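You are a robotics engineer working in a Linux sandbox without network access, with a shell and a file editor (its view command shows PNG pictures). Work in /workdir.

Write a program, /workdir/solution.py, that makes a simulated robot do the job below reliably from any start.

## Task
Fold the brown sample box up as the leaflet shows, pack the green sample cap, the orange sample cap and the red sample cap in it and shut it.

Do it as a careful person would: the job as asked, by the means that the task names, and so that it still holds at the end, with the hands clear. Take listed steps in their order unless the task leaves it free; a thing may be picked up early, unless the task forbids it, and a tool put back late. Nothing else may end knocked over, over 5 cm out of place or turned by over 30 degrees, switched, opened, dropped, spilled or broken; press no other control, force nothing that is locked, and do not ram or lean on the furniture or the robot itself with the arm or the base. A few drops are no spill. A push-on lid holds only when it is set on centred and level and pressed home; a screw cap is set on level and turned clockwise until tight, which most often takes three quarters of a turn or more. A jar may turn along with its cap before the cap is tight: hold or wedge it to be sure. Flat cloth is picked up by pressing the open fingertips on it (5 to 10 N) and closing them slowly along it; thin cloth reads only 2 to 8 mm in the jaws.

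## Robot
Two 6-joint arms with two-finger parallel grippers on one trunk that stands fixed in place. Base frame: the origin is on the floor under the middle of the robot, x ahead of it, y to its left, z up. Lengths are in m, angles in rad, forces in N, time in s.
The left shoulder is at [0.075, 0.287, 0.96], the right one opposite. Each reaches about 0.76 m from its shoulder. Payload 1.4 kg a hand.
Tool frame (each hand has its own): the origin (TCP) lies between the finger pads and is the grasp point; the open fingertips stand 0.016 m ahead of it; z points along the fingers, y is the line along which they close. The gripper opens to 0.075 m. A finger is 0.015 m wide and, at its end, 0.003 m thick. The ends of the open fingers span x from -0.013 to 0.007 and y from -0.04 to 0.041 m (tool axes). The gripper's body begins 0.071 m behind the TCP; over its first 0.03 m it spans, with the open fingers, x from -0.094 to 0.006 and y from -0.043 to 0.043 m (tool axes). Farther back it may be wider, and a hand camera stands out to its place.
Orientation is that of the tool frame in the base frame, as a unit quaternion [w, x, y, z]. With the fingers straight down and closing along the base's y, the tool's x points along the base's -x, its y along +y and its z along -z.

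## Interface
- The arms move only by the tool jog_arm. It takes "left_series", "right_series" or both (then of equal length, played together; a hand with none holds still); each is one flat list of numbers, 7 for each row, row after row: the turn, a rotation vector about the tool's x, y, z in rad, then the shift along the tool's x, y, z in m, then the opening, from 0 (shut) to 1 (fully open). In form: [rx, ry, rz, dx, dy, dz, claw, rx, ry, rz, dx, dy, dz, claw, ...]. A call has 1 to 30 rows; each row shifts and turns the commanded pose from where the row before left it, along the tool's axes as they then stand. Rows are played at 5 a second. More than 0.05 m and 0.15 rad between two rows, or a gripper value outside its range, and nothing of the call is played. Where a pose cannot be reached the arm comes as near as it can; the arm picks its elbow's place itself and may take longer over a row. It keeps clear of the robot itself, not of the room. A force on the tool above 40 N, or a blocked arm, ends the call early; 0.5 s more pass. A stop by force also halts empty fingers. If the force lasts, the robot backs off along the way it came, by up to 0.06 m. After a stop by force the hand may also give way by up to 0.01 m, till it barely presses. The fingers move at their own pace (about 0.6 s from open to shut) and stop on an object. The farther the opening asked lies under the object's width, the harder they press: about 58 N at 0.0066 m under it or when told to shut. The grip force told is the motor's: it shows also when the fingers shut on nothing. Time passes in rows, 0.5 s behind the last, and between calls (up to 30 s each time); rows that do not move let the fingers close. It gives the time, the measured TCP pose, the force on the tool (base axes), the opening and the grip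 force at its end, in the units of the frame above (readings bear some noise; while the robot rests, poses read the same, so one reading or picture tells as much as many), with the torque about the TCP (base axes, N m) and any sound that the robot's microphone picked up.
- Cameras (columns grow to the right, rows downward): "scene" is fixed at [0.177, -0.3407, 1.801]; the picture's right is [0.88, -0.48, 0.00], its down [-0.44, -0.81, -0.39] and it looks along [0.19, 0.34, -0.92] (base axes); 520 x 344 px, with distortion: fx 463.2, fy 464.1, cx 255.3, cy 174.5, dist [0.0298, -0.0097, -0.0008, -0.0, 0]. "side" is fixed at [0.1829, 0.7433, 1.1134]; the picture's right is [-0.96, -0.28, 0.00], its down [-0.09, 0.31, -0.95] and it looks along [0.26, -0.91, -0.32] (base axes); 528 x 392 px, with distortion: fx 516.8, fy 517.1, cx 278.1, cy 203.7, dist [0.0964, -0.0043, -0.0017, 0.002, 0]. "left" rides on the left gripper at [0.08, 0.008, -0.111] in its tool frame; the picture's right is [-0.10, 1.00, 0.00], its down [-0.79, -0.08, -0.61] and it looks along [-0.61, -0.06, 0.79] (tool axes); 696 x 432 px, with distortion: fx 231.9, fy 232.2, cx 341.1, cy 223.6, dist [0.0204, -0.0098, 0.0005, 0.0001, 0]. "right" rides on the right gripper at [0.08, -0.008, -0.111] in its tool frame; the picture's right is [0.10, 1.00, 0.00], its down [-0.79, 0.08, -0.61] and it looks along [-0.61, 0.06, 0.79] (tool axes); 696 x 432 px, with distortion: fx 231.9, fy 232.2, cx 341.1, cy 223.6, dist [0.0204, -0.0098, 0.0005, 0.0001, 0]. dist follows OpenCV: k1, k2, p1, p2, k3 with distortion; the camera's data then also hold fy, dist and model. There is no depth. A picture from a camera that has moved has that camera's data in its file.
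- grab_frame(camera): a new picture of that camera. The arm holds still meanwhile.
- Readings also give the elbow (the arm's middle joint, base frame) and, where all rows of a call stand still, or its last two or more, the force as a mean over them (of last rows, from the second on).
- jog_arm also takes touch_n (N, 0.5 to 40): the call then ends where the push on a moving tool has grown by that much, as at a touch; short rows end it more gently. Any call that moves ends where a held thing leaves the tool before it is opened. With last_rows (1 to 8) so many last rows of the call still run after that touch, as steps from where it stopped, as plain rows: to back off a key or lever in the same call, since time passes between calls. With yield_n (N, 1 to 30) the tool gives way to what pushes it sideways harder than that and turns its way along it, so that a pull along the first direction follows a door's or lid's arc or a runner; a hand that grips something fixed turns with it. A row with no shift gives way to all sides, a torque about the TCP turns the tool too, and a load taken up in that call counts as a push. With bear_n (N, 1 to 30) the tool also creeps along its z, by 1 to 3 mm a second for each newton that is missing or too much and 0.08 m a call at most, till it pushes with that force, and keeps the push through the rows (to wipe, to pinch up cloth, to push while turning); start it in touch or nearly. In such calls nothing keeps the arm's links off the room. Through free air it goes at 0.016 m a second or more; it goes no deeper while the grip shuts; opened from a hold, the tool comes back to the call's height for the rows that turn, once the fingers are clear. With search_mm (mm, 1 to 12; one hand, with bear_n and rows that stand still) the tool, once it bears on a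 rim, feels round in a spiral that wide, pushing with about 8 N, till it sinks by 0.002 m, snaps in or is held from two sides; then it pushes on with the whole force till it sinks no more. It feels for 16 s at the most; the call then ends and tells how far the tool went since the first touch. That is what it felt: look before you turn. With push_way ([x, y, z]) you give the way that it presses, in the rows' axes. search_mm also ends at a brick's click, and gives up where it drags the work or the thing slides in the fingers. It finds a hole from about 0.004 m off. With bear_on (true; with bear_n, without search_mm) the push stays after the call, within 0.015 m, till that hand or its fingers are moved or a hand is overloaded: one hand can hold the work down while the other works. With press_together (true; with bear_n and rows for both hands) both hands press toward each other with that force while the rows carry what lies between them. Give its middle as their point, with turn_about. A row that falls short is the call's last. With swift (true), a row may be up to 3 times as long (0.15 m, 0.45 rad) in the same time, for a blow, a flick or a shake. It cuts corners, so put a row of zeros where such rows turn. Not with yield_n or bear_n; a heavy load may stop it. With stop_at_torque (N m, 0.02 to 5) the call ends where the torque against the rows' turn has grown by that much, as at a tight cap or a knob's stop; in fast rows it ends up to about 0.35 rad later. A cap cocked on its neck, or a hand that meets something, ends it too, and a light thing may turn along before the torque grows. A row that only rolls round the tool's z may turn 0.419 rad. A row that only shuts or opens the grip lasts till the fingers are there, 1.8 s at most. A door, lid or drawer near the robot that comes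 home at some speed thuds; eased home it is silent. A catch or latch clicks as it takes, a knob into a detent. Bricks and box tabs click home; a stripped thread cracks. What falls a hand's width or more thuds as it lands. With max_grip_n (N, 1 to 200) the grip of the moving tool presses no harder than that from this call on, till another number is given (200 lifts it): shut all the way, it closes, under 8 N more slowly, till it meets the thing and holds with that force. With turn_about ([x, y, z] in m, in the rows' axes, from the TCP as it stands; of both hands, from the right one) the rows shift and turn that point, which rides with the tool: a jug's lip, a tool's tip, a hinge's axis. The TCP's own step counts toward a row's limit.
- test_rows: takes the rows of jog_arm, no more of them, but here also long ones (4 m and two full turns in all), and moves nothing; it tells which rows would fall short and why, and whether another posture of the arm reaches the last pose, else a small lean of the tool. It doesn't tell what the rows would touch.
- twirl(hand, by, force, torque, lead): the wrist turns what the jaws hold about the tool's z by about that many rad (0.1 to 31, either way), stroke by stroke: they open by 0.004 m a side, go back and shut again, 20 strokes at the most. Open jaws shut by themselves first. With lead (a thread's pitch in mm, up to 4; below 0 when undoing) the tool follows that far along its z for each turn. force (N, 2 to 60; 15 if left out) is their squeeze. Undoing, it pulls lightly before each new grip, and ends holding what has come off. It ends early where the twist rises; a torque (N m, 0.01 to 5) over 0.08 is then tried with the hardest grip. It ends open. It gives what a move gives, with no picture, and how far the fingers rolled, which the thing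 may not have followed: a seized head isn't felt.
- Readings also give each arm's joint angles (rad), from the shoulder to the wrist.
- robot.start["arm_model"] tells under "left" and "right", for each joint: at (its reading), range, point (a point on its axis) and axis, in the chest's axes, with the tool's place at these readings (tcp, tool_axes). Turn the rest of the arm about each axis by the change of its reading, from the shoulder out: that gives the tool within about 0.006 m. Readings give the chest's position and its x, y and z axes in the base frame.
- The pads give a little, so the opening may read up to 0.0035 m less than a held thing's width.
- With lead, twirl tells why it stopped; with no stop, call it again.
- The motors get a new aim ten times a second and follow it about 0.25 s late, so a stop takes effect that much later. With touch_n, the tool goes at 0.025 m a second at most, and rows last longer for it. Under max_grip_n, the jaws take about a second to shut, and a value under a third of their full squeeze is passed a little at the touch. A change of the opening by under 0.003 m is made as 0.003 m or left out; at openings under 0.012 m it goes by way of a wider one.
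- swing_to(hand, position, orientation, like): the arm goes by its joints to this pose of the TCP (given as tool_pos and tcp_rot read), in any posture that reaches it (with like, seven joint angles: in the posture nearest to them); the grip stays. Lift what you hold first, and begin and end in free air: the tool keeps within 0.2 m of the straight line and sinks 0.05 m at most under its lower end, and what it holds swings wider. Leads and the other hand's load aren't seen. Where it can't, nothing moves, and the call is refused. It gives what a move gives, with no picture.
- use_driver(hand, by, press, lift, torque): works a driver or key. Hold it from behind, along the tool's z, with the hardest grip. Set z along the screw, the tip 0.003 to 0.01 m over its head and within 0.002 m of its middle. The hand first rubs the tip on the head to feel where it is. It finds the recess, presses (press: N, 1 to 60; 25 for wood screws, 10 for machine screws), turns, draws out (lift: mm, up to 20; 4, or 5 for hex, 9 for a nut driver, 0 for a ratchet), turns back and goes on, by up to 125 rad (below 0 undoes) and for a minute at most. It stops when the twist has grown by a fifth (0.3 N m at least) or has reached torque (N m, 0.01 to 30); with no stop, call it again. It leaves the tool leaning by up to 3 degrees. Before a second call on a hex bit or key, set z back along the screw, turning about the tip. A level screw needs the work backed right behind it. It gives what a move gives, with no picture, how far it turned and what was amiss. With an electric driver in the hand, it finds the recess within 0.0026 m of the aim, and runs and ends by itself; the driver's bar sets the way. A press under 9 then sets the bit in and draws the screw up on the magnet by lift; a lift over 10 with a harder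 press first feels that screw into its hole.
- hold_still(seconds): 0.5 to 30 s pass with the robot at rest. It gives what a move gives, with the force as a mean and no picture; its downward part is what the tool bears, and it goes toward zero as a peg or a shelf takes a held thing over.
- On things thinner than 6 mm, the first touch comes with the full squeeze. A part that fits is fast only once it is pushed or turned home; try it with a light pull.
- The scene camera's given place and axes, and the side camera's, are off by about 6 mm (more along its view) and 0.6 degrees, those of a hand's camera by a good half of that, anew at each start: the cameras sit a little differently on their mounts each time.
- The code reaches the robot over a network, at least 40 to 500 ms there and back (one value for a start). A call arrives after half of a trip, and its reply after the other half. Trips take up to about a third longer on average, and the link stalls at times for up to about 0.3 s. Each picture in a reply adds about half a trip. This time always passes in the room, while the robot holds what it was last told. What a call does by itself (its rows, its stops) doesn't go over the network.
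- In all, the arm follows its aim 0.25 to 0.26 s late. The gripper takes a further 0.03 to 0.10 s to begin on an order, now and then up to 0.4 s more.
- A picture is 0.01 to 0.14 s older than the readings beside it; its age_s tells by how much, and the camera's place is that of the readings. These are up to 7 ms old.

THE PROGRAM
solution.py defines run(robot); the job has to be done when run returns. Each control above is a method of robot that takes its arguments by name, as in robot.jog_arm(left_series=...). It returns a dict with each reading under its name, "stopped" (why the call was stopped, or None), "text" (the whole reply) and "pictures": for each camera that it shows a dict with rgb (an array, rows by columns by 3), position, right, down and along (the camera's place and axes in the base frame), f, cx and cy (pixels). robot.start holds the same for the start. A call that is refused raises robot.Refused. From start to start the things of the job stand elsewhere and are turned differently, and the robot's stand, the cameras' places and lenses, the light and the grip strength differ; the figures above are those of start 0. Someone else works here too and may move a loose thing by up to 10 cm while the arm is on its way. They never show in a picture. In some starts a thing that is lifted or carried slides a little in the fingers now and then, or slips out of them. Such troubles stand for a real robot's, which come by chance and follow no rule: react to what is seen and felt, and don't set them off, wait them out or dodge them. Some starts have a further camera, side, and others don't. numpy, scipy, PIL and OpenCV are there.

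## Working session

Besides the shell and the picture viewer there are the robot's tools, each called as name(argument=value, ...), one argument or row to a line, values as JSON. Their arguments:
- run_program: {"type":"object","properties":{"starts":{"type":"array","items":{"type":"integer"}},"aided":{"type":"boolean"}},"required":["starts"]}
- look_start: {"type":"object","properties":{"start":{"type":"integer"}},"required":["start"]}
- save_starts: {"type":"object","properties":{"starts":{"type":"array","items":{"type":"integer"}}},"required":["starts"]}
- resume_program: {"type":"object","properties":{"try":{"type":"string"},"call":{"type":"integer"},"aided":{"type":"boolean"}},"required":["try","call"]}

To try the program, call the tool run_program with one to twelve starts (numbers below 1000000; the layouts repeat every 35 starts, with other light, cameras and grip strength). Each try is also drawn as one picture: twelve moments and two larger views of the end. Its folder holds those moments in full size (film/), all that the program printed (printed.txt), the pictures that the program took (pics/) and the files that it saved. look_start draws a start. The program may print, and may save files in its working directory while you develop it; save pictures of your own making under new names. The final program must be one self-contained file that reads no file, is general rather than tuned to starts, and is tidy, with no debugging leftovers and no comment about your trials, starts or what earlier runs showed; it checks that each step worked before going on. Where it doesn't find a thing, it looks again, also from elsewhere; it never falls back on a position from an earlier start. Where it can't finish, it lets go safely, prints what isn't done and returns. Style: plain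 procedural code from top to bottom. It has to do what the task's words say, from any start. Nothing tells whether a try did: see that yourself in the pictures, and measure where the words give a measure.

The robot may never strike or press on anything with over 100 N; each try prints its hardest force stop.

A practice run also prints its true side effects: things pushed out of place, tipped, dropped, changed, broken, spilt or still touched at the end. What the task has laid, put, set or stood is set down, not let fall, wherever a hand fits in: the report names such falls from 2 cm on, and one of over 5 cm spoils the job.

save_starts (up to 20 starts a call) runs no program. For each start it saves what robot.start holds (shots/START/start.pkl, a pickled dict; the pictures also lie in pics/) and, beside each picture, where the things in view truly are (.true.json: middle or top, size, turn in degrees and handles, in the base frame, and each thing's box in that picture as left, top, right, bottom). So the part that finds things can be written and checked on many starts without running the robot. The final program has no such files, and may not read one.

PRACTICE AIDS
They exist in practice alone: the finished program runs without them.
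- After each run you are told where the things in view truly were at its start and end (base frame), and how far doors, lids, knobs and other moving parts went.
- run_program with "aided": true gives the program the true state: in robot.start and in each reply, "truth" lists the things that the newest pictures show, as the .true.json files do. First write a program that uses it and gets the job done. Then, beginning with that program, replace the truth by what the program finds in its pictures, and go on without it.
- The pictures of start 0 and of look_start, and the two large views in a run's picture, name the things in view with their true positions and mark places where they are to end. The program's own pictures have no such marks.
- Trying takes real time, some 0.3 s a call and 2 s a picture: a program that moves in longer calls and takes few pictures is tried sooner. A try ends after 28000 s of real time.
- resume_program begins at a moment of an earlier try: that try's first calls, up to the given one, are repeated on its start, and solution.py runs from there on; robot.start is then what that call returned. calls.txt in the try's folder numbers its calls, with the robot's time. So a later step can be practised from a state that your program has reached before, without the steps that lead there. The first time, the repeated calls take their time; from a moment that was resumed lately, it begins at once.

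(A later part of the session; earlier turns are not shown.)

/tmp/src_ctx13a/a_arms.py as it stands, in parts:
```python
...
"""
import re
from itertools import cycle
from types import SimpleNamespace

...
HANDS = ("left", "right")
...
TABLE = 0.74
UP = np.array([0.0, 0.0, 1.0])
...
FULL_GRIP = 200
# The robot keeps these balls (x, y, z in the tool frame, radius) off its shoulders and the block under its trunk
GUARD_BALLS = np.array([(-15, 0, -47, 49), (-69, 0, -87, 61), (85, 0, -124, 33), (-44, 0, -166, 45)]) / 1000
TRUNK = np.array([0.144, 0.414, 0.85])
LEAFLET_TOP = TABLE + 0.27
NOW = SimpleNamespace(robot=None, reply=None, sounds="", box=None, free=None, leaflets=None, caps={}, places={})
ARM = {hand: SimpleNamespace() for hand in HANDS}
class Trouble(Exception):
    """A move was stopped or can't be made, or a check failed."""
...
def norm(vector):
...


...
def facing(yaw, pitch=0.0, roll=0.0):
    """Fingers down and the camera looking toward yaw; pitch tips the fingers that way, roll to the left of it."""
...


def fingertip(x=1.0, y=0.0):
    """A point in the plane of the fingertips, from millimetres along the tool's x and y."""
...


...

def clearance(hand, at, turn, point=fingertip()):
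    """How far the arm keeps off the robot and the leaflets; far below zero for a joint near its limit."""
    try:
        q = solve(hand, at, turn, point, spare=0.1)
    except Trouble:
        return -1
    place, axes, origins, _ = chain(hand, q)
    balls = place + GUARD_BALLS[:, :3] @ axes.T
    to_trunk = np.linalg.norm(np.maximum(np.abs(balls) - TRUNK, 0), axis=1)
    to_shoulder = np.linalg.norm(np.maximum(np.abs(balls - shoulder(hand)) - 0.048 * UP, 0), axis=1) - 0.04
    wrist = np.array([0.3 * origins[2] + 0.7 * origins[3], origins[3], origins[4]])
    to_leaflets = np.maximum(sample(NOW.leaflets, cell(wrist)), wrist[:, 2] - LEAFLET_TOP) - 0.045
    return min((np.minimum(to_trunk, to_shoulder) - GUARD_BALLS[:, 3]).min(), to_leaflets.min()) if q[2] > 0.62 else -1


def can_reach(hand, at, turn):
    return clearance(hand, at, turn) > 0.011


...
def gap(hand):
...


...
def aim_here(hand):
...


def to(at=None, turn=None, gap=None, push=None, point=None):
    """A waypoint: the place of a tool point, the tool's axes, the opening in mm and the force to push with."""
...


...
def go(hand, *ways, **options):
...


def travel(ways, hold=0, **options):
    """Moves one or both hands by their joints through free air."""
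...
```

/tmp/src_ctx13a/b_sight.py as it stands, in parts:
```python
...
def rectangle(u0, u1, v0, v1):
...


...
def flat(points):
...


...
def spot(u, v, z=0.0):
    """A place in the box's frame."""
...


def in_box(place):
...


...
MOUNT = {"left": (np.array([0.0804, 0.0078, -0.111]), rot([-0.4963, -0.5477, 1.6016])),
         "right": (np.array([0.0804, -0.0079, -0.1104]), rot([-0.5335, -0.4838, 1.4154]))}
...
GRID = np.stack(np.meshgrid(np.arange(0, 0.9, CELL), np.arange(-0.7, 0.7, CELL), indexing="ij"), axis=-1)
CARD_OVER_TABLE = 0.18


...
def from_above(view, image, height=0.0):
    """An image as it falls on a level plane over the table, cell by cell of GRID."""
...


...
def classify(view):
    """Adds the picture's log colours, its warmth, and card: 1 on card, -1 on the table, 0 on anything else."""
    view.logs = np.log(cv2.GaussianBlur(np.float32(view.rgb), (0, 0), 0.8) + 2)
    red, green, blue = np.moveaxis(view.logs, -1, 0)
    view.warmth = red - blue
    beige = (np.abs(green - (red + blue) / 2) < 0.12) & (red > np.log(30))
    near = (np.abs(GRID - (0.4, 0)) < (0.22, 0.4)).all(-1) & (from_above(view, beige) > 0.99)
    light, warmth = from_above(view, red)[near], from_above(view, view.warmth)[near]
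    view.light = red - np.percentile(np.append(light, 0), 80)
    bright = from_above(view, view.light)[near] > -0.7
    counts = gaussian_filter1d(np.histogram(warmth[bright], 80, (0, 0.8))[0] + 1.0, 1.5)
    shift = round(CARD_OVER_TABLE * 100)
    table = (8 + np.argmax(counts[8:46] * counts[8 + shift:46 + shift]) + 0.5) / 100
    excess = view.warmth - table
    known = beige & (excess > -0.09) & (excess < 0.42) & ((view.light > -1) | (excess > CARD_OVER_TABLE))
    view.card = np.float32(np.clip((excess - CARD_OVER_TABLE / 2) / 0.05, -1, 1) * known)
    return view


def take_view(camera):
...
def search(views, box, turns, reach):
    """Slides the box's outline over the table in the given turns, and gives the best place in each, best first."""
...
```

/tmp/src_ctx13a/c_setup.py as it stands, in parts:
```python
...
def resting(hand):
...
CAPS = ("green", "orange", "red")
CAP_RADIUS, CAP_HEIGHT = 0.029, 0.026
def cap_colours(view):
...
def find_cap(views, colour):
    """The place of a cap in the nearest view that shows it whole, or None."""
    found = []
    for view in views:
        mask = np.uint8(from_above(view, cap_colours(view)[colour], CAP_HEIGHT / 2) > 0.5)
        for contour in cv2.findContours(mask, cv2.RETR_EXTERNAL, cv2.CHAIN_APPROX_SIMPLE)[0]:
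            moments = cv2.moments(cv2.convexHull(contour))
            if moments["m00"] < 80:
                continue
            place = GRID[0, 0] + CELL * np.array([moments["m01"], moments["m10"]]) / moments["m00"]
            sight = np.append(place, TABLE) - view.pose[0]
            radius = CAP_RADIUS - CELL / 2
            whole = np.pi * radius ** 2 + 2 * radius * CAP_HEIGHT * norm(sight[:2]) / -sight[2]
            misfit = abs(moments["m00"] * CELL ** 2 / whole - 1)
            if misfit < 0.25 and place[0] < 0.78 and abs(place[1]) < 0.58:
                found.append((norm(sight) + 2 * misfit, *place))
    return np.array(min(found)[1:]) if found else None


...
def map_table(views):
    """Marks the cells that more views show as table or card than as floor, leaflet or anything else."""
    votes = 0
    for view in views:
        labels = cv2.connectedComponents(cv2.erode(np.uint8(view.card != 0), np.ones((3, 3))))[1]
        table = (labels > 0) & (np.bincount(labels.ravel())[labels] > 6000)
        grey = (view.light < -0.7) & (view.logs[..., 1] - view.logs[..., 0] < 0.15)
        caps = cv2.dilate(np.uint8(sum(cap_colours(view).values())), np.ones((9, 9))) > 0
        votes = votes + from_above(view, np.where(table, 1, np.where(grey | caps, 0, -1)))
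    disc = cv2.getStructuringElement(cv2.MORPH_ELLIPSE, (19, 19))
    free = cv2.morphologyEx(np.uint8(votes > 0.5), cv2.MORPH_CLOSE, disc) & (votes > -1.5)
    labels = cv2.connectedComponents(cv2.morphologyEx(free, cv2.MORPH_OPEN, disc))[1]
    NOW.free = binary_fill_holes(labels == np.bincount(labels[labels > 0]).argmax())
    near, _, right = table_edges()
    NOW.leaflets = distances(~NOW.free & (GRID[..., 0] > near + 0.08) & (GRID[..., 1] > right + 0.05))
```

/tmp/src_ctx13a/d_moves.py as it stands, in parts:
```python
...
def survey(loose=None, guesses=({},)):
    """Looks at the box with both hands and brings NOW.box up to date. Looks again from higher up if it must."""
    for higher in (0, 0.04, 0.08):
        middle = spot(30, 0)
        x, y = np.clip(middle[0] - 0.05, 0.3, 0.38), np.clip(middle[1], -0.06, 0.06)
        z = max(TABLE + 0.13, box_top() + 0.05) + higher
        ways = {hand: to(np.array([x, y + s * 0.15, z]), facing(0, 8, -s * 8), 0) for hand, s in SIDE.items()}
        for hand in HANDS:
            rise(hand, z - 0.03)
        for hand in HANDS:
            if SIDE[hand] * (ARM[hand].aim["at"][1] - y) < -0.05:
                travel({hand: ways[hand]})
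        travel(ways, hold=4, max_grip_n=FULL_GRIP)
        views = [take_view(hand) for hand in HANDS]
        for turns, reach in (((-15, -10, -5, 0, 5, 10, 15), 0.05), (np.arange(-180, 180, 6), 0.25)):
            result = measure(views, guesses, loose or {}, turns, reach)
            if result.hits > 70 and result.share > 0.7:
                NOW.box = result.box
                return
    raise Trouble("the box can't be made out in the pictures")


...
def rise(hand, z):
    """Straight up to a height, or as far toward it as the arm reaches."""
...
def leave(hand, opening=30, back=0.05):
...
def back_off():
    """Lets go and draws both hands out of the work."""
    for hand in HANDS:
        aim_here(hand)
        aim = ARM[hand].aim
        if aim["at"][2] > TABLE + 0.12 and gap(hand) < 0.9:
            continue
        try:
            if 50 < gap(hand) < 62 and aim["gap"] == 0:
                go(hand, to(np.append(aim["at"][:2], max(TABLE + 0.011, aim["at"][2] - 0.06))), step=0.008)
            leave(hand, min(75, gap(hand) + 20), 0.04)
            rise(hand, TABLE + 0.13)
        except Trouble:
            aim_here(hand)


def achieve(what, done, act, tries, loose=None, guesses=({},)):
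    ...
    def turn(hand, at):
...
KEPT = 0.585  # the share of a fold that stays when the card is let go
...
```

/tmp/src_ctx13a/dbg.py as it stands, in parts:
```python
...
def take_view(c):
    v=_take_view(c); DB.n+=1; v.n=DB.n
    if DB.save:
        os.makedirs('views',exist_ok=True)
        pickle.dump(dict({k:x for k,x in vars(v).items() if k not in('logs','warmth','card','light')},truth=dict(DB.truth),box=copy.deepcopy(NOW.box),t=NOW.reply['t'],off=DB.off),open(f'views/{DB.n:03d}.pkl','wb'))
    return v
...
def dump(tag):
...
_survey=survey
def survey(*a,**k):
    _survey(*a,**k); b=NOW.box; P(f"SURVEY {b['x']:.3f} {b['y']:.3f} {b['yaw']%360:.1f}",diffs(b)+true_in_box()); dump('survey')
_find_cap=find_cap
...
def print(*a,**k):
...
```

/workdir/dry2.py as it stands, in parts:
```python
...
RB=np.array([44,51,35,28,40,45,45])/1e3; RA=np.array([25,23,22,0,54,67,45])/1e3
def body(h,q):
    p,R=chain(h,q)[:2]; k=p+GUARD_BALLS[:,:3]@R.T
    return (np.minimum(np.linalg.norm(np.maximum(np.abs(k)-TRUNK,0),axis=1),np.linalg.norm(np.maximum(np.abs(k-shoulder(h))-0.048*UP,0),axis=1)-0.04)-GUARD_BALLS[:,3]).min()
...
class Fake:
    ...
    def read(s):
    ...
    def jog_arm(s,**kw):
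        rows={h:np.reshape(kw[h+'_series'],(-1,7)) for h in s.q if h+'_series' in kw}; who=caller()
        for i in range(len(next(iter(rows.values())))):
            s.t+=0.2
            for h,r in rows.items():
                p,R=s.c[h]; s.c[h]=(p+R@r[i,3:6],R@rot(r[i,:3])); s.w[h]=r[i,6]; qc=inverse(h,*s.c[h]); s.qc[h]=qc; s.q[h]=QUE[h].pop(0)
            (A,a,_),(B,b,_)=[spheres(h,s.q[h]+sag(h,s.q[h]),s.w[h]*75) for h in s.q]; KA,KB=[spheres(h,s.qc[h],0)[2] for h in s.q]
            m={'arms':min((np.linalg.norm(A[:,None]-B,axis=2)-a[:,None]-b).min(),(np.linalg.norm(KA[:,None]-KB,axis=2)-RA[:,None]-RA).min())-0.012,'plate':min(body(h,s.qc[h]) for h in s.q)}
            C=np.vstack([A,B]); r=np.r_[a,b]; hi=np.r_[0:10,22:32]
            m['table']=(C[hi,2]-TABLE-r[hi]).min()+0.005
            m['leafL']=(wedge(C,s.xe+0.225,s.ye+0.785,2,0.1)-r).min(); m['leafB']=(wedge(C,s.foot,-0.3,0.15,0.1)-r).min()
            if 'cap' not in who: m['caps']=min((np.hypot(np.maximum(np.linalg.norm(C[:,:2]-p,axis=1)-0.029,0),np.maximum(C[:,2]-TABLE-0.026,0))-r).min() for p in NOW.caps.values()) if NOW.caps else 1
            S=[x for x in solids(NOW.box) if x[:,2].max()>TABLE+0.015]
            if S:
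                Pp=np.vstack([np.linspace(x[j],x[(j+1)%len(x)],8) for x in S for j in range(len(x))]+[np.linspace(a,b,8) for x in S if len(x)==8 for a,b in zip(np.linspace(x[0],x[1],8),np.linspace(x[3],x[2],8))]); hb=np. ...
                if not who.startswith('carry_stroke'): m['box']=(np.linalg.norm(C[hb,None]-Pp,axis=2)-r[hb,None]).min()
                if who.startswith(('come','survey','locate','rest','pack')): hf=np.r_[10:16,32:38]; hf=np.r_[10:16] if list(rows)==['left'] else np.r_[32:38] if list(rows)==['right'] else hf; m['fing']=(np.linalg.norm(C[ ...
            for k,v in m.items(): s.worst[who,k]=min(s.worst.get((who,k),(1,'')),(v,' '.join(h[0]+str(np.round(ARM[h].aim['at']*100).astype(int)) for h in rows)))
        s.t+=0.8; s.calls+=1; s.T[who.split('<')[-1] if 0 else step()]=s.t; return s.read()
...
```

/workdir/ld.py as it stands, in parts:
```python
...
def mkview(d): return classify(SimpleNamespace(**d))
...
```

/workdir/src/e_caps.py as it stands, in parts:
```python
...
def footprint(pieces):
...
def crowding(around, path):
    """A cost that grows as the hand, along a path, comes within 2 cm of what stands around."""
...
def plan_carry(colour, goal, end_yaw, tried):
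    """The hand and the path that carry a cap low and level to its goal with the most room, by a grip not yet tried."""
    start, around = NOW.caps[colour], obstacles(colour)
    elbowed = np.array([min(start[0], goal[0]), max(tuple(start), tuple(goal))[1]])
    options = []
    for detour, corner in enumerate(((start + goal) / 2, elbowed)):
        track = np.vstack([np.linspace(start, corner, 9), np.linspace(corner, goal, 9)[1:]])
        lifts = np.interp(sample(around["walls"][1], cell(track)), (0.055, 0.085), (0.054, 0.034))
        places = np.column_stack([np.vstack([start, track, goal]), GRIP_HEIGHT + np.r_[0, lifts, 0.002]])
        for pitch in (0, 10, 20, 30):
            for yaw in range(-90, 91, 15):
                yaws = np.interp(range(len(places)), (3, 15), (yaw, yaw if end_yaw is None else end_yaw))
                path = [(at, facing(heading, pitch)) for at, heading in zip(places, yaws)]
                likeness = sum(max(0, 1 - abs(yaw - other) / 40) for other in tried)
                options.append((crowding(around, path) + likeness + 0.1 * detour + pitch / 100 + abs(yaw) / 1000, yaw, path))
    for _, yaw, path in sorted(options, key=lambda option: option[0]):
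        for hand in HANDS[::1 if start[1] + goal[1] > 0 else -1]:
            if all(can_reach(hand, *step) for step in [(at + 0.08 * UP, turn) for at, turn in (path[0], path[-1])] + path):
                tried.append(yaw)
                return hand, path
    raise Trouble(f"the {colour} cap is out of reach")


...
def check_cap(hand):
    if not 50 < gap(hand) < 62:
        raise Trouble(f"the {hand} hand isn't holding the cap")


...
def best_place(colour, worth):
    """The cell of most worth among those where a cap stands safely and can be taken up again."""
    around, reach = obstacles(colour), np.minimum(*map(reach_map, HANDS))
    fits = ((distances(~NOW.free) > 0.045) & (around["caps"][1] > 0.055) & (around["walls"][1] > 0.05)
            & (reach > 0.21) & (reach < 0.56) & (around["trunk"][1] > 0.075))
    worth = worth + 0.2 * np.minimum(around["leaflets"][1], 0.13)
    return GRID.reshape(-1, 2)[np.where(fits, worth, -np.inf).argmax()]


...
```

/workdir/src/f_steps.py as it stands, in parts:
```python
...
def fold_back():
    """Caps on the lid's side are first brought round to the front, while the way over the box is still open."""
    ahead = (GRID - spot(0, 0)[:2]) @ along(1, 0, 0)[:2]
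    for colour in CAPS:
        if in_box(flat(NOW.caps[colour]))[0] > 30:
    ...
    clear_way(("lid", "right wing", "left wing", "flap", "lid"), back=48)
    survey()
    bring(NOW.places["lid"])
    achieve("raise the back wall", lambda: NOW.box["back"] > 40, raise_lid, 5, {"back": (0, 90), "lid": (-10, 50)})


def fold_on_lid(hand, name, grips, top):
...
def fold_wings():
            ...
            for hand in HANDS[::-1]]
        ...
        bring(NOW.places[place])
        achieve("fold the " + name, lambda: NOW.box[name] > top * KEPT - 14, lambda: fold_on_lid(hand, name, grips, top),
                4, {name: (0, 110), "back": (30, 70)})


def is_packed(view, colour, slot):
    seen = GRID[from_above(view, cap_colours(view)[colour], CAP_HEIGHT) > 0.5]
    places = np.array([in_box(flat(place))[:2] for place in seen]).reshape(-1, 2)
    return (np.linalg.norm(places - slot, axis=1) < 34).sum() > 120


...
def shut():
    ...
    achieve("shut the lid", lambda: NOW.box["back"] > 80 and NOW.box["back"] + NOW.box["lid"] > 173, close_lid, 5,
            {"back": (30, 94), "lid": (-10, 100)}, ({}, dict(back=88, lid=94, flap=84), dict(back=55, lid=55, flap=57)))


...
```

View /workdir/v/a.png

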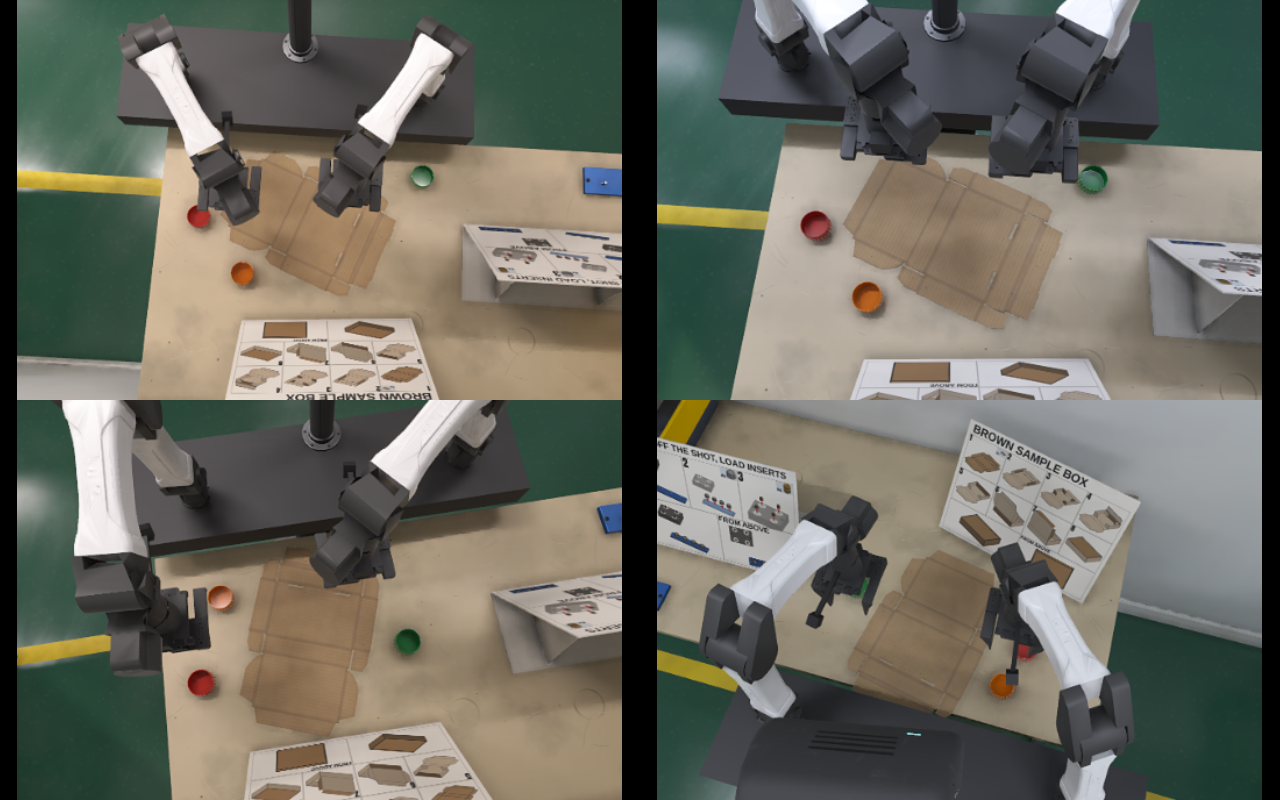

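```bash
cd /workdir; python3 - <<'E'
import re
def sub(f,a,b):
    s=open('src/'+f).read(); assert s.count(a)==1,(f,a,s.count(a)); open('src/'+f,'w').write(s.replace(a,b))
sub('a_arms.py','''# The robot keeps these balls (x, y, z in the tool frame, radius) off its shoulders and the block under its trunk
GUARD_BALLS = np.array([(-15, 0, -47, 49), (-69, 0, -87, 61), (85, 0, -124, 33), (-44, 0, -166, 45)]) / 1000
''','''# The robot keeps these balls (x, y, z in the tool frame, radius) off its shoulders and the block under its trunk.
# The first two ride on the fingers.
GUARD_BALLS = np.array([(-15, 0, -47, 49), (-15, 0, -47, 49), (-69, 0, -87, 61), (85, 0, -124, 33),
                        (-44, 0, -166, 45)]) / 1000
''')
sub('a_arms.py','def clearance(hand, at, turn, point=fingertip()):','def clearance(hand, at, turn, point=fingertip(), opening=0):')
sub('a_arms.py','    balls = place + GUARD_BALLS[:, :3] @ axes.T\n','    balls = place + GUARD_BALLS[:, :3] @ axes.T + np.outer((1, -1, 0, 0, 0), axes[:, 1]) * opening / 2000\n')
sub('a_arms.py','''def can_reach(hand, at, turn):
    return clearance(hand, at, turn) > 0.011''','''def can_reach(hand, at, turn, opening=0):
    return clearance(hand, at, turn, opening=opening) > 0.011''')
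sub('a_arms.py','import re\n','import re\nfrom contextlib import suppress\n')
sub('b_sight.py','''    """Adds the picture's log colours, its warmth, and card: 1 on card, -1 on the table, 0 on anything else."""
    view.logs = np.log(cv2.GaussianBlur(np.float32(view.rgb), (0, 0), 0.8) + 2)
    red, green, blue = np.moveaxis(view.logs, -1, 0)
''','''    """Adds card (1 on card, -1 on the table, 0 on anything else) and the log colours as they differ from the table's."""
    logs = np.log(cv2.GaussianBlur(np.float32(view.rgb), (0, 0), 0.8) + 2)
    red, green, blue = np.moveaxis(logs, -1, 0)
''')
sub('b_sight.py',''' / 0.05, -1, 1) * known)
''',''' / 0.05, -1, 1) * known)
    bare = logs[(view.card < -0.9) & (view.light > -0.5)]
    view.colours = np.moveaxis(logs - (np.median(bare, axis=0) if len(bare) > 300 else TABLE_TINT), -1, 0)
''')
sub('b_sight.py','CARD_OVER_TABLE = 0.18\n','CARD_OVER_TABLE = 0.18  # how much warmer card is than the table, as the log of red over blue\nTABLE_TINT = np.array([0.08, 0, -0.15])\n')
sub('c_setup.py','''    red, green, blue = np.moveaxis(view.logs, -1, 0)
    fiery = (red - green > 0.42) & (red - blue > 0.9)
    yellowish = green - blue > 0.6 * (red - green)
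    return {"green": (green - red > 0.55) & (green - blue > 0.38), "orange": fiery & yellowish, "red": fiery & ~yellowish}
''','''    red, green, blue = view.colours
    fiery = (red - green > 0.28) & (red - blue > 0.5)
    yellowish = green - blue > 0.4 * (red - green)
    return {"green": (green - red > 0.35) & (green - blue > 0.22), "orange": fiery & yellowish, "red": fiery & ~yellowish}
''')
sub('c_setup.py','(view.logs[..., 1] - view.logs[..., 0] < 0.15)','(view.colours[1] - view.colours[0] < 0.23)')
sub('dbg.py',"('logs','warmth','card','light')","('colours','warmth','card','light')")
E
grep -n "logs" src/*.py; grep -h "carry_cap:1[3578]" runs/06[2-5]*/out.txt | grep -o " w[0-9]*" | sort | uniq -c
cat > t.py <<'E'
exec(open('ld.py').read())
for r in sorted(glob.glob('runs/06[25]*')):
    L=[l for l in open(r+'/out.txt')]
    on=False; out=[]
    for l in L:
        if 'step packing' in l: on=True
        if on and 'measure v' in l: out.append(int(re.search(r'v(\d+)',l).group(1)))
        if 'step shut' in l: break
    if not out: continue
    print(r)
    for n in out:
        ds=[pickle.load(open(f'{r}/views/{k:03d}.pkl','rb')) for k in (n,n+1)]; V=[mkview(d) for d in ds]; NOW.box=ds[0]['box']
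        s=''
        for c in CAPS:
            cnt=[]
            for v in V:
                seen=GRID[from_above(v,cap_colours(v)[c],CAP_HEIGHT)>0.5]; P=np.array([in_box(flat(p))[:2] for p in seen]).reshape(-1,2)
                cnt.append(int((np.abs(P)<(60,98)).all(1).sum()))
            s+=f' {c[0]}{cnt}'
        print('  ',n,s,[np.round(in_box(np.array(p)+[*ds[0]['off'][:2],0])).astype(int).tolist() for p in ds[1]['truth']['caps']])
E
python3 t.py
```

```text
src/b_sight.py:148:    logs = np.log(cv2.GaussianBlur(np.float32(view.rgb), (0, 0), 0.8) + 2)
src/b_sight.py:149:    red, green, blue = np.moveaxis(logs, -1, 0)
src/b_sight.py:162:    bare = logs[(view.card < -0.9) & (view.light > -0.5)]
src/b_sight.py:163:    view.colours = np.moveaxis(logs - (np.median(bare, axis=0) if len(bare) > 300 else TABLE_TINT), -1, 0)
      3  w55
    149  w56
     77  w57
      8  w59
runs/065_start14
   91  g[0, 0] o[0, 0] r[0, 0] [[-141, 107, 13], [-253, 7, 13], [-265, -76, 13]]
   101  g[230, 161] o[1, 0] r[0, 0] [[-12, 64, 16], [-253, 0, 13], [-264, -82, 13]]
   104  g[228, 169] o[226, 199] r[0, 0] [[-13, 65, 16], [19, 10, 16], [-265, -82, 13]]
   107  g[227, 163] o[259, 202] r[241, 220] [[-13, 65, 16], [19, 10, 16], [-14, -50, 16]]
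   114  g[224, 164] o[257, 205] r[251, 219] [[-11, 66, 16], [19, 10, 16], [-14, -50, 16]]
   121  g[227, 167] o[258, 204] r[250, 220] [[-12, 66, 16], [19, 10, 16], [-14, -50, 16]]
runs/065_start19
   89  g[0, 0] o[0, 0] r[0, 0] [[-178, 47, 13], [-234, 104, 13], [-247, -1, 13]]
   96  g[0, 0] o[237, 197] r[0, 0] [[-177, 45, 13], [-8, 58, 16], [-246, -4, 13]]
   99  g[194, 180] o[234, 198] r[0, 0] [[24, 5, 16], [-8, 57, 16], [-246, -4, 13]]
   102  g[196, 187] o[239, 199] r[232, 230] [[24, 5, 16], [-8, 57, 16], [-10, -56, 16]]
runs/065_start23
   87  g[0, 0] o[1, 0] r[0, 0] [[-228, 19, 13], [-279, -205, 13], [-241, 100, 13]]
   90  g[0, 0] o[5, 3] r[230, 193] [[-226, 13, 13], [-275, -212, 13], [-17, 58, 16]]
   93  g[195, 190] o[15, 3] r[224, 191] [[21, 4, 16], [-274, -212, 13], [-17, 57, 16]]
   96  g[195, 186] o[298, 247] r[225, 193] [[21, 4, 16], [-11, -57, 16], [-18, 58, 16]]
runs/065_start32
   97  g[0, 0] o[0, 0] r[0, 0] [[-156, 104, 13], [-341, -4, 13], [-359, -120, 13]]
   100  g[203, 170] o[0, 0] r[0, 0] [[-12, 66, 16], [-342, -6, 13], [-360, -122, 13]]
   103  g[203, 170] o[217, 212] r[0, 0] [[-12, 67, 16], [22, 5, 16], [-360, -122, 13]]
   106  g[203, 166] o[241, 225] r[221, 232] [[-12, 66, 16], [22, 5, 16], [-10, -52, 16]]
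   113  g[137, 182] o[52, 7] r[0, 0] [[-13, 68, 16], [-84, 51, 16], [-135, 77, 16]]
   113  g[137, 182] o[52, 7] r[0, 0] [[-13, 68, 16], [-84, 51, 16], [-135, 77, 16]]
   120  g[0, 0] o[0, 0] r[0, 0] [[-250, 63, -587], [-203, 54, -662], [-189, 112, -662]]
   120  g[0, 0] o[0, 0] r[0, 0] [[-250, 63, -587], [-203, 54, -662], [-189, 112, -662]]
   122  g[0, 0] o[0, 0] r[0, 0] [[-250, 63, -587], [-203, 54, -662], [-189, 112, -662]]
   122  g[0, 0] o[0, 0] r[0, 0] [[-250, 63, -587], [-203, 54, -662], [-189, 112, -662]]
   124  g[0, 0] o[0, 0] r[0, 0] [[-250, 63, -587], [-203, 54, -662], [-189, 112, -662]]
   124  g[0, 0] o[0, 0] r[0, 0] [[-250, 63, -587], [-203, 54, -662], [-189, 112, -662]]
runs/065_start37
   86  g[0, 0] o[0, 0] r[0, 0] [[-221, 130, 13], [-330, 139, 13], [-362, -7, 13]]
   89  g[204, 172] o[0, 0] r[0, 0] [[-12, 65, 16], [-328, 140, 13], [-361, -6, 13]]
   92  g[204, 170] o[221, 214] r[0, 0] [[-13, 65, 16], [21, 7, 16], [-361, -6, 13]]
   95  g[203, 172] o[232, 218] r[228, 231] [[-13, 65, 16], [21, 7, 16], [-14, -52, 16]]
runs/065_start64
   92  g[0, 0] o[0, 0] r[0, 0] [[-268, 43, 13], [-271, 126, 13], [-345, -3, 13]]
   95  g[0, 0] o[246, 211] r[0, 0] [[-268, 40, 13], [-14, 63, 16], [-345, -5, 13]]
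   98  g[196, 180] o[237, 204] r[0, 0] [[21, 11, 16], [-14, 63, 16], [-346, -7, 13]]
   101  g[194, 181] o[251, 208] r[230, 234] [[22, 11, 16], [-14, 62, 16], [-12, -49, 16]]
```

```bash
cd /workdir; cat > t.py <<'E'
exec(open('ld.py').read())
R=[]
for r in sorted(glob.glob('runs/065*')):
    L=[l for l in open(r+'/out.txt')]
    old=[(l.split()[1],np.array(re.findall(r'-?\d+\.\d*',l)[:2],float)) for l in L if re.match(r'  cap \w+ 1 \[',l)]
    for f in sorted(glob.glob(r+'/views/*.pkl'))[17:]:
        d=pickle.load(open(f,'rb'))
        if d['camera'] not in HANDS or d['pose'][0][2]>0.985: continue
        tcp=d['pose'][0]-d['pose'][1]@MOUNT[d['camera']][1].T@MOUNT[d['camera']][0]; turn=d['pose'][1]@MOUNT[d['camera']][1].T
        tip=tcp+turn@fingertip()
        if abs(tip[2]-0.819)>0.008: continue
        C=np.array(d['truth']['caps'])[:,:2]+d['off'][:2]; k=np.argmin(np.linalg.norm(C-tip[:2],axis=1))
        if norm(C[k]-tip[:2])>0.04: continue
        v=mkview(d); p=find_cap([v],CAPS[k])
        if p is None: print(f,'none'); continue
        o=min((x for c,x in old if c==CAPS[k]),key=lambda x:norm(x-p),default=p)
        ax=turn[:2,:2]/np.linalg.norm(turn[:2,:2],axis=0)
        R.append(np.r_[k,np.degrees(np.arccos(-turn[2,2])),(p-C[k])@ax*1e3,(p-o)@ax*1e3])
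R=np.array(R)
for k in range(3): print(CAPS[k],(R[:,0]==k).sum(),np.round(np.median(R[R[:,0]==k],0),1),np.round(R[R[:,0]==k].std(0),1))
for lo,hi in ((0,6),(6,15),(15,40)): m=(R[:,1]>=lo)&(R[:,1]<hi); print(lo,m.sum(),np.round(np.median(R[m],0),1))
E
python3 t.py
```

```text
green 40 [ 0.   0.7 -5.   1.1  0.6 -0. ] [0.  5.2 3.8 2.5 1.  0.4]
orange 10 [ 1.   0.4 -2.   2.2  0.8 -0. ] [0.  6.  2.6 1.9 0.3 0.3]
red 12 [ 2.   0.3 -4.5  2.1  0.9  0. ] [0.  7.1 4.6 2.3 0.7 0.4]
0 50 [ 0.   0.4 -4.2  1.9  0.6 -0. ]
6 7 [ 0.   9.8 -7.6  1.   0.9  0.1]
15 5 [ 1.  20.4 -2.1  0.8  1.7  0. ]
```

```bash
cd /workdir; python3 - <<'E'
def sub(f,a,b):
    s=open('src/'+f).read(); assert s.count(a)==1,(f,a,s.count(a)); open('src/'+f,'w').write(s.replace(a,b))
sub('c_setup.py','''                found.append((norm(sight) + 2 * misfit, *place))
''','''                looming = 0.004 * sight[:2] / max(norm(sight[:2]), 0.05)  # the rim is nearer the lens than the foot
                found.append((norm(sight) + 2 * misfit, *(place - looming)))
''')
sub('d_moves.py','''                NOW.box = result.box
                return
''','''                NOW.box = result.box
                return views
''')
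sub('d_moves.py','''    """Looks at the box with both hands and brings NOW.box up to date. Looks again from higher up if it must."""''',
'''    """Brings NOW.box up to date from a view of each hand, and gives these. Looks again from higher up if it must."""''')
sub('d_moves.py','''        try:
            if 50 < gap(hand) < 62 and aim["gap"] == 0:
                go(hand, to(np.append(aim["at"][:2], max(TABLE + 0.011, aim["at"][2] - 0.06))), step=0.008)
            leave(hand, min(75, gap(hand) + 20), 0.04)
            rise(hand, TABLE + 0.13)
        except Trouble:
            aim_here(hand)
''','''        if gap(hand) > 45 and aim["gap"] == 0:
            with suppress(Trouble):
                go(hand, to(np.append(aim["at"][:2], max(TABLE + 0.011, aim["at"][2] - 0.06))), step=0.008)
        with suppress(Trouble):
            go(hand, to(gap=min(75, gap(hand) + 20)), max_grip_n=FULL_GRIP)
        with suppress(Trouble):
            leave(hand, ARM[hand].aim["gap"], 0.04)
        with suppress(Trouble):
            rise(hand, TABLE + 0.13)
''')
sub('d_moves.py','''    """Lets go and draws both hands out of the work."""''','''    """Sets a held cap down, lets go and draws both hands out of the work."""''')
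sub('e_caps.py','''        for pitch in (0, 10, 20, 30):
            for yaw in range(-90, 91, 15):
                yaws = np.interp(range(len(places)), (3, 15), (yaw, yaw if end_yaw is None else end_yaw))
                path = [(at, facing(heading, pitch)) for at, heading in zip(places, yaws)]
                likeness = sum(max(0, 1 - abs(yaw - other) / 40) for other in tried)
                options.append((crowding(around, path) + likeness + 0.1 * detour + pitch / 100 + abs(yaw) / 1000, yaw, path))
''','''        for pitch, yaw in product((-15, 0, 10, 20, 30), range(-90, 91, 15)):
            for last in {yaw, -60, 60} if end_yaw is None else {end_yaw}:
                yaws = np.interp(range(len(places)), (3, 15), (yaw, last))
                path = [(at, facing(heading, pitch)) for at, heading in zip(places, yaws)]
                likeness = sum(max(0, 1 - abs(yaw - other) / 40) for other in tried)
                effort = 0.1 * detour + max(pitch, -3 * pitch) / 100 + (abs(yaw) + abs(last - yaw)) / 1000
                options.append((crowding(around, path) + likeness + effort, yaw, path))
''')
sub('e_caps.py','''            if all(can_reach(hand, *step) for step in [(at + 0.08 * UP, turn) for at, turn in (path[0], path[-1])] + path):
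''','''            hovers = [(at + 0.08 * UP, turn) for at, turn in (path[0], path[-1])]
            if all(can_reach(hand, at, turn, 75) for at, turn in hovers + path):
''')
sub('a_arms.py','from itertools import cycle\n','from itertools import cycle, product\n')
sub('e_caps.py','''    if not 50 < gap(hand) < 62:
        raise Trouble(f"the {hand} hand isn't holding the cap")''','''    if not 50 < gap(hand) < 58.2:
        raise Trouble(f"the {hand} hand isn't holding the cap, or holds card with it")''')
sub('e_caps.py','(around["trunk"][1] > 0.075)','(around["trunk"][1] > 0.11)')
sub('f_steps.py','''def is_packed(view, colour, slot):
    seen = GRID[from_above(view, cap_colours(view)[colour], CAP_HEIGHT) > 0.5]
    places = np.array([in_box(flat(place))[:2] for place in seen]).reshape(-1, 2)
    return (np.linalg.norm(places - slot, axis=1) < 34).sum() > 120
''','''def is_packed(views, colour):
    inside = footprint([np.array([spot(u, v) for u, v in rectangle(-60, 60, -98, 98)])])
    return sum((from_above(view, cap_colours(view)[colour], CAP_HEIGHT) * inside).sum() for view in views) > 220
''')
sub('f_steps.py','''            survey()
        travel({"right": to(spot(0, -10, 110), facing(NOW.box["yaw"] - 90, 12), 75), "left": resting("left")}, hold=4)
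        view = take_view("right")
        loose = [colour for colour in CAPS if not is_packed(view, colour, slots[colour])]
''','''            views = survey()
        loose = [colour for colour in slots if not is_packed(views, colour)]
''')
sub('f_steps.py','''lambda: NOW.box["back"] > 40, raise_lid''','''lambda: NOW.box["back"] > 33, raise_lid''')
sub('f_steps.py','''4, {name: (0, 110), "back": (30, 70)})''','''4, {name: (0, 110), "back": (22, 70)})''')
sub('f_steps.py','''lambda: NOW.box[name] > top * KEPT - 14, lambda: fold_on_lid''','''lambda: NOW.box[name] > top * KEPT - 16, lambda: fold_on_lid''')
sub('f_steps.py','''{"back": (30, 94), "lid": (-10, 100)}''','''{"back": (22, 94), "lid": (-10, 100)}''')
sub('dbg.py','''    _survey(*a,**k); b=NOW.box;''','''    r=_survey(*a,**k); b=NOW.box;''')
sub('dbg.py','''dump('survey')''','''dump('survey'); return r''')
E
sed -i 's/def body(h,q):/def body(h,q,w):/; s/k=p+GUARD_BALLS\[:,:3\]@R.T/k=p+GUARD_BALLS[:,:3]@R.T+np.outer((1,-1,0,0,0),R[:,1])*w*0.0375/; s/body(h,s.qc\[h\])/body(h,s.qc[h],s.w[h])/' dry2.py; ./d2.sh 2>&1 | cut -c1-230
```

```text
0 0.20 0.66 -0.40 t1107 0100102121110 g[31 23]>[28 40] o[52-22]>[57-36] r[35-22]>[26-36] g[28 40]>[25-15] g[25-15]>[26-22]
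      arms 3 close_lid<shut l[36  2 77] r[ 37 -11  78]
      box 4 fold_on_lid<fold_wings r[ 33 -15  84]
1 0.15 0.64 -0.35 t1071 0100101121110 g[25 27]>[25 39] o[53-18]>[52-30] r[39-27]>[60-26] g[25 39]>[25-14] g[25-14]>[26-22]
      leafB -18 carry_cap<carry_cap<move_cap<pack r[42 -7 80]
      leafB -18 come<carry_cap<carry_cap<move_cap l[27 30 91] r[ 60 -26  83]
      arms 3 close_lid<shut l[36  0 77] r[ 37 -13  78]
      leafB 3 carry_cap<carry_cap<move_cap<clear_way r[ 60 -26  75]
      box 4 fold_on_lid<fold_wings r[ 33 -15  84]
2 0.20 0.60 -0.50 t1047 0100101121110 g[37 23]>[30 41] o[42-38]>[42-41] g[30 41]>[25-15] g[25-15]>[27-28]
      leafL -18 come<hover<take<fold_ear l[47 16 82]
      leafL -18 come<carry_cap<carry_cap<move_cap l[30 41 83] r[ 27 -34  91]
      table 2 fork<fold<stand_up<fold_sides l[41  6 74]
      arms 3 close_lid<shut l[36  2 77] r[ 37 -11  78]
      box 4 fold_on_lid<fold_wings r[ 33 -15  84]
3 0.15 0.63 -0.40 orange cap: the orange cap is out of reach
Stopped: couldn't move the orange cap. Not done: the sides, the ears, the front wall, the back wall, the wings and the flap, packing the caps, shutting the lid.
t88 
      leafL 6 locate<move_cap<clear_way<fold_sides l[29 29 91] r[ 29 -29  91]
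4 0.25 0.72 -0.35 t1117 0100102121110 g[42 37]>[30 45] o[62-12]>[60-30] r[48-17]>[30-30] g[30 45]>[30-12] g[30-12]>[30-22]
      arms 3 close_lid<shut l[37  7 77] r[39 -6 78]
      box 4 fold_on_lid<fold_wings r[ 33 -15  84]
5 0.20 0.67 -0.35 t1103 0100102121110 g[40 30]>[50 30] o[36-15]>[57-30] r[38-26]>[27-30] g[50 30]>[25-10] g[25-10]>[25-20]
      arms 3 close_lid<shut l[36  7 77] r[37 -6 78]
      box 4 fold_on_lid<fold_wings r[ 33 -15  84]
6 0.20 0.69 -0.40 t1106 0100102121110 g[33 31]>[30 41] o[29-22]>[26-36] r[38-23]>[57-36] g[30 41]>[25-15] g[25-15]>[26-22]
      arms 3 close_lid<shut l[36  2 77] r[ 37 -11  78]
      leafL 3 come<carry_cap<carry_cap<move_cap l[30 41 83] r[ 27 -34  91]
      box 4 fold_on_lid<fold_wings r[ 33 -15  84]
7 0.30 0.73 -0.35 t1098 0100102032110 g[50 37]>[35 45] o[36-16]>[60-30] r[45-27]>[61-22] g[35 45]>[35-14] g[35-14]>[35-22]
      arms 3 close_lid<shut l[42  7 77] r[44 -6 78]
      box 4 fold_on_lid<fold_wings r[ 38 -15  84]
8 0.15 0.62 -0.35 t1065 0100101121110 g[24 33]>[25 39] o[52-11]>[52-30] r[38-23]>[60-26] g[25 39]>[25-14] g[25-14]>[26-22]
      leafB -37 carry_cap<carry_cap<move_cap<clear_way r[ 60 -26  83]
      leafB -37 carry_cap<carry_cap<move_cap<pack r[ 60 -26  75]
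      leafB -37 come<carry_cap<carry_cap<move_cap l[27 30 91] r[ 60 -26  83]
      leafB -23 drag_stroke<fold_sides l[44 22 78] r[ 43 -12  78]
      arms 3 close_lid<shut l[36  0 77] r[ 37 -13  78]
      box 4 fold_on_lid<fold_wings r[ 33 -15  84]
9 0.20 0.62 -0.35 t1103 0100102121110 g[31 24]>[25 45] o[27-20]>[27-30] r[46-26]>[57-30] g[25 45]>[25-10] g[25-10]>[25-20]
      leafB -3 carry_cap<carry_cap<move_cap<pack r[ 57 -30  75]
      leafB -3 come<carry_cap<carry_cap<move_cap l[27 30 91] r[ 57 -30  83]
      arms 3 close_lid<shut l[36  7 77] r[37 -6 78]
      box 4 fold_on_lid<fold_wings r[ 33 -15  84]
      leafB 7 carry_cap<carry_cap<move_cap<clear_way r[ 57 -30  75]
10 0.25 0.72 -0.35 t1106 0100102121110 g[34 28]>[30 45] o[44-19]>[60-30] r[53-19]>[61-22] g[30 45]>[30-12] g[30-12]>[30-22]
      arms 3 close_lid<shut l[37  7 77] r[39 -6 78]
      box 4 fold_on_lid<fold_wings r[ 33 -15  84]
11 0.25 0.73 -0.50 t1066 0100102121110 g[38 21]>[34 41] o[35-27]>[30-39] r[46-37]>[46-41] g[34 41]>[30-17] g[30-17]>[30-30]
      leafL -8 come<hover<take<fold_ear l[48 16 82]
      arms 3 close_lid<shut l[37  2 77] r[ 39 -11  78]
      box 4 fold_on_lid<fold_wings r[ 33 -15  84]
12 0.20 0.69 -0.30 t1086 0100101121110 g[42 44]>[26 45] o[36-9]>[60-26] r[46-11]>[27-26] g[26 45]>[25-6] g[25-6]>[35-22]
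      arms 3 close_lid<shut l[36  7 77] r[37 -6 78]
      box 4 fold_on_lid<fold_wings r[ 33 -15  84]
13 0.20 0.68 -0.40 t1092 0100102121110 g[34 28]>[30 41] o[40-29]>[57-36] r[28-32]>[26-36] g[30 41]>[25-15] g[25-15]>[26-22]
      arms 3 close_lid<shut l[36  2 77] r[ 37 -11  78]
      leafL 3 come<carry_cap<carry_cap<move_cap l[30 41 83] r[ 27 -34  91]
      box 4 fold_on_lid<fold_wings r[ 33 -15  84]
14 0.15 0.61 -0.45 t1070 0100101111110 g[44 12]>[24 45] o[27-29]>[39-40] r[46-35]>[47-39] g[24 45]>[25-18] g[25-18]>[27-30]
      leafL -33 come<carry_cap<carry_cap<move_cap l[24 45 83] r[ 27 -34  91]
      leafL -0 come<get_behind<prop_lid<raise_lid l[32 15 83]
      arms 3 close_lid<shut l[36 -7 77] r[ 37 -20  78]
      box 4 fold_on_lid<fold_wings r[ 33 -15  84]
      leafL 4 come<hover<take<fold_on_lid l[35 20 93]
      leafL 5 come<hover<take<fold_ear l[48 16 82]
      leafL 6 come<get_behind<lower_lid<close_lid l[33  8 89]
15 0.25 0.71 -0.40 t1054 0100102121110 g[42 34]>[34 41] o[55-19]>[60-36] r[32-22]>[30-36] g[34 41]>[30-17] g[30-17]>[30-23]
      arms 3 close_lid<shut l[37  2 77] r[ 39 -11  78]
      box 4 fold_on_lid<fold_wings r[ 33 -15  84]
16 0.15 0.62 -0.40 t1104 0100101121110 g[32 26]>[24 45] o[25-23]>[52-36] r[42-25]>[56-28] g[24 45]>[25-18] g[25-18]>[27-27]
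      leafL -21 come<carry_cap<carry_cap<move_cap l[24 45 83] r[ 27 -34  91]
      leafB -14 come<carry_cap<carry_cap<move_cap l[27 30 91] r[ 56 -28  83]
      leafB -14 carry_cap<carry_cap<move_cap<pack r[ 42 -11  80]
      leafB 2 drag_stroke<fold_sides l[38 17 78] r[37 -8 78]
      arms 3 close_lid<shut l[36 -4 77] r[ 37 -17  78]
      box 4 fold_on_lid<fold_wings r[ 33 -15  84]
      leafL 6 come<hover<take<fold_on_lid l[33 19 89]
17 0.20 0.68 -0.40 t1107 0100102121110 g[40 20]>[30 41] o[52-23]>[57-36] r[33-29]>[26-36] g[30 41]>[25-15] g[25-15]>[26-22]
      arms 3 close_lid<shut l[36  2 77] r[ 37 -11  78]
      leafL 3 come<carry_cap<carry_cap<move_cap l[30 41 83] r[ 27 -34  91]
      box 4 fold_on_lid<fold_wings r[ 33 -15  84]
18 0.25 0.79 -0.45 t1084 0100102121110 g[45 34]>[34 41] o[55-15]>[47-40] r[35-32]>[30-39] g[34 41]>[30-17] g[30-17]>[30-28]
      leafL -9 carry_cap<carry_cap<move_cap<clear_way l[45 34 78]
      leafL -9 come<carry_cap<carry_cap<move_cap l[45 34 83] r[ 27 -34  91]
      arms 3 close_lid<shut l[37  2 77] r[ 39 -11  78]
      box 4 fold_on_lid<fold_wings r[ 33 -15  84]
19 0.20 0.59 -0.35 t1086 0100101121110 g[43 30]>[26 45] o[28-11]>[27-30] r[39-14]>[54-30] g[26 45]>[25-10] g[25-10]>[25-20]
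      leafB -0 drag_stroke<fold_sides l[31 13 74] r[53 -4 74]
      arms 3 close_lid<shut l[36  7 77] r[37 -6 78]
      box 4 fold_on_lid<fold_wings r[ 33 -15  84]
20 0.30 0.78 -0.50 t1050 0100102032110 g[50 20]>[40 41] r[44-30]>[44-41] g[40 41]>[35-18] g[35-18]>[35-22]
      arms 3 close_lid<shut l[42  2 77] r[ 44 -11  78]
      box 4 fold_on_lid<fold_wings r[ 38 -15  84]
      leafL 4 come<carry_cap<carry_cap<move_cap l[50 20 83] r[ 27 -34  91]
21 0.15 0.62 -0.40 t1110 0100101121110 g[33 30]>[24 45] o[26-19]>[52-36] r[43-22]>[56-28] g[24 45]>[25-18] g[25-18]>[27-27]
      leafL -21 come<carry_cap<carry_cap<move_cap l[24 45 83] r[ 27 -34  91]
      arms 3 close_lid<shut l[36 -4 77] r[ 37 -17  78]
      box 4 fold_on_lid<fold_wings r[ 33 -15  84]
      leafL 6 come<hover<take<fold_on_lid l[33 19 89]
22 0.25 0.74 -0.45 t1105 0100102121110 g[49 24]>[34 41] o[54-25]>[47-40] r[30-28]>[30-39] g[34 41]>[30-17] g[30-17]>[30-28]
      arms 3 close_lid<shut l[37  2 77] r[ 39 -11  78]
      box 4 fold_on_lid<fold_wings r[ 33 -15  84]
23 0.25 0.74 -0.30 t1104 0100102121110 g[46 32]>[30 46] o[48-11]>[60-26] r[34-21]>[30-26] g[30 46]>[30-8] g[30-8]>[38-22]
      arms 3 close_lid<shut l[37  7 77] r[39 -6 78]
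      box 4 fold_on_lid<fold_wings r[ 33 -15  84]
24 0.30 0.78 -0.45 t1102 0100102032110 g[41 21]>[37 41] r[55-31]>[47-40] g[37 41]>[35-18] g[35-18]>[35-22]
      arms 3 close_lid<shut l[42  2 77] r[ 44 -11  78]
      box 4 fold_on_lid<fold_wings r[ 38 -15  84]
25 0.25 0.75 -0.45 t1102 0100102121110 g[36 21]>[32 41] o[58-23]>[47-40] r[34-28]>[30-39] g[32 41]>[30-17] g[30-17]>[30-28]
      arms 3 close_lid<shut l[37  2 77] r[ 39 -11  78]
      box 4 fold_on_lid<fold_wings r[ 33 -15  84]
26 0.25 0.74 -0.45 t1103 0100102121110 g[42 24]>[34 41] o[46-18]>[30-39] r[46-35]>[47-40] g[34 41]>[30-17] g[30-17]>[30-28]
      arms 3 close_lid<shut l[37  2 77] r[ 39 -11  78]
      box 4 fold_on_lid<fold_wings r[ 33 -15  84]
27 0.20 0.70 -0.45 t1052 0100102121110 g[40 21]>[30 41] o[37-26]>[44-40] r[28-33]>[26-38] g[30 41]>[25-15] g[25-15]>[27-26]
      leafL -11 come<carry_cap<carry_cap<move_cap l[30 41 83] r[ 27 -34  91]
      arms 3 close_lid<shut l[36  2 77] r[ 37 -11  78]
      box 4 fold_on_lid<fold_wings r[ 33 -15  84]
28 0.25 0.72 -0.30 t1119 0100102121110 g[42 36]>[30 46] o[56-10]>[60-26] r[31-11]>[30-26] g[30 46]>[30-8] g[30-8]>[38-22]
      arms 3 close_lid<shut l[37  7 77] r[39 -6 78]
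      box 4 fold_on_lid<fold_wings r[ 33 -15  84]
29 0.25 0.74 -0.50 t1085 0100102121110 g[48 22]>[34 41] o[32-30]>[30-39] g[34 41]>[30-17] g[30-17]>[30-30]
      leafL -13 come<carry_cap<carry_cap<move_cap l[48 22 83] r[ 27 -34  91]
      leafL -8 come<hover<take<fold_ear l[48 16 82]
      arms 3 close_lid<shut l[37  2 77] r[ 39 -11  78]
      box 4 fold_on_lid<fold_wings r[ 33 -15  84]
30 0.15 0.70 -0.35 t1084 0100101121110 g[41 28]>[49 30] o[34-19]>[52-30] r[56-21]>[60-26] g[49 30]>[25-14] g[25-14]>[26-22]
      arms 3 close_lid<shut l[36  0 77] r[ 37 -13  78]
      box 4 fold_on_lid<fold_wings r[ 33 -15  84]
31 0.30 0.78 -0.45 t1123 0100102032110 g[41 22]>[37 41] o[41-25]>[47-40] r[51-26]>[55-39] g[37 41]>[35-18] g[35-18]>[35-22]
      arms 3 close_lid<shut l[42  2 77] r[ 44 -11  78]
      box 4 fold_on_lid<fold_wings r[ 38 -15  84]
32 0.30 0.77 -0.45 t1119 0100102032110 g[40 18]>[37 41] o[41-33]>[46-40] r[54-34]>[55-40] g[37 41]>[35-18] g[35-18]>[35-22]
      arms 3 close_lid<shut l[42  2 77] r[ 44 -11  78]
      box 4 fold_on_lid<fold_wings r[ 38 -15  84]
33 0.20 0.73 -0.45 t1084 0100102121110 g[44 27]>[30 41] r[35-33]>[28-40] g[30 41]>[25-15] g[25-15]>[27-26]
      leafL -11 come<carry_cap<carry_cap<move_cap l[30 41 83] r[ 27 -34  91]
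      arms 3 close_lid<shut l[36  2 77] r[ 37 -11  78]
      box 4 fold_on_lid<fold_wings r[ 33 -15  84]
34 0.30 0.77 -0.40 t1137 0100102032110 g[52 29]>[40 41] o[55-24]>[60-26] r[44-30]>[60-36] g[40 41]>[35-18] g[35-18]>[35-22]
      arms 3 close_lid<shut l[42  2 77] r[ 44 -11  78]
      box 4 fold_on_lid<fold_wings r[ 38 -15  84]
```

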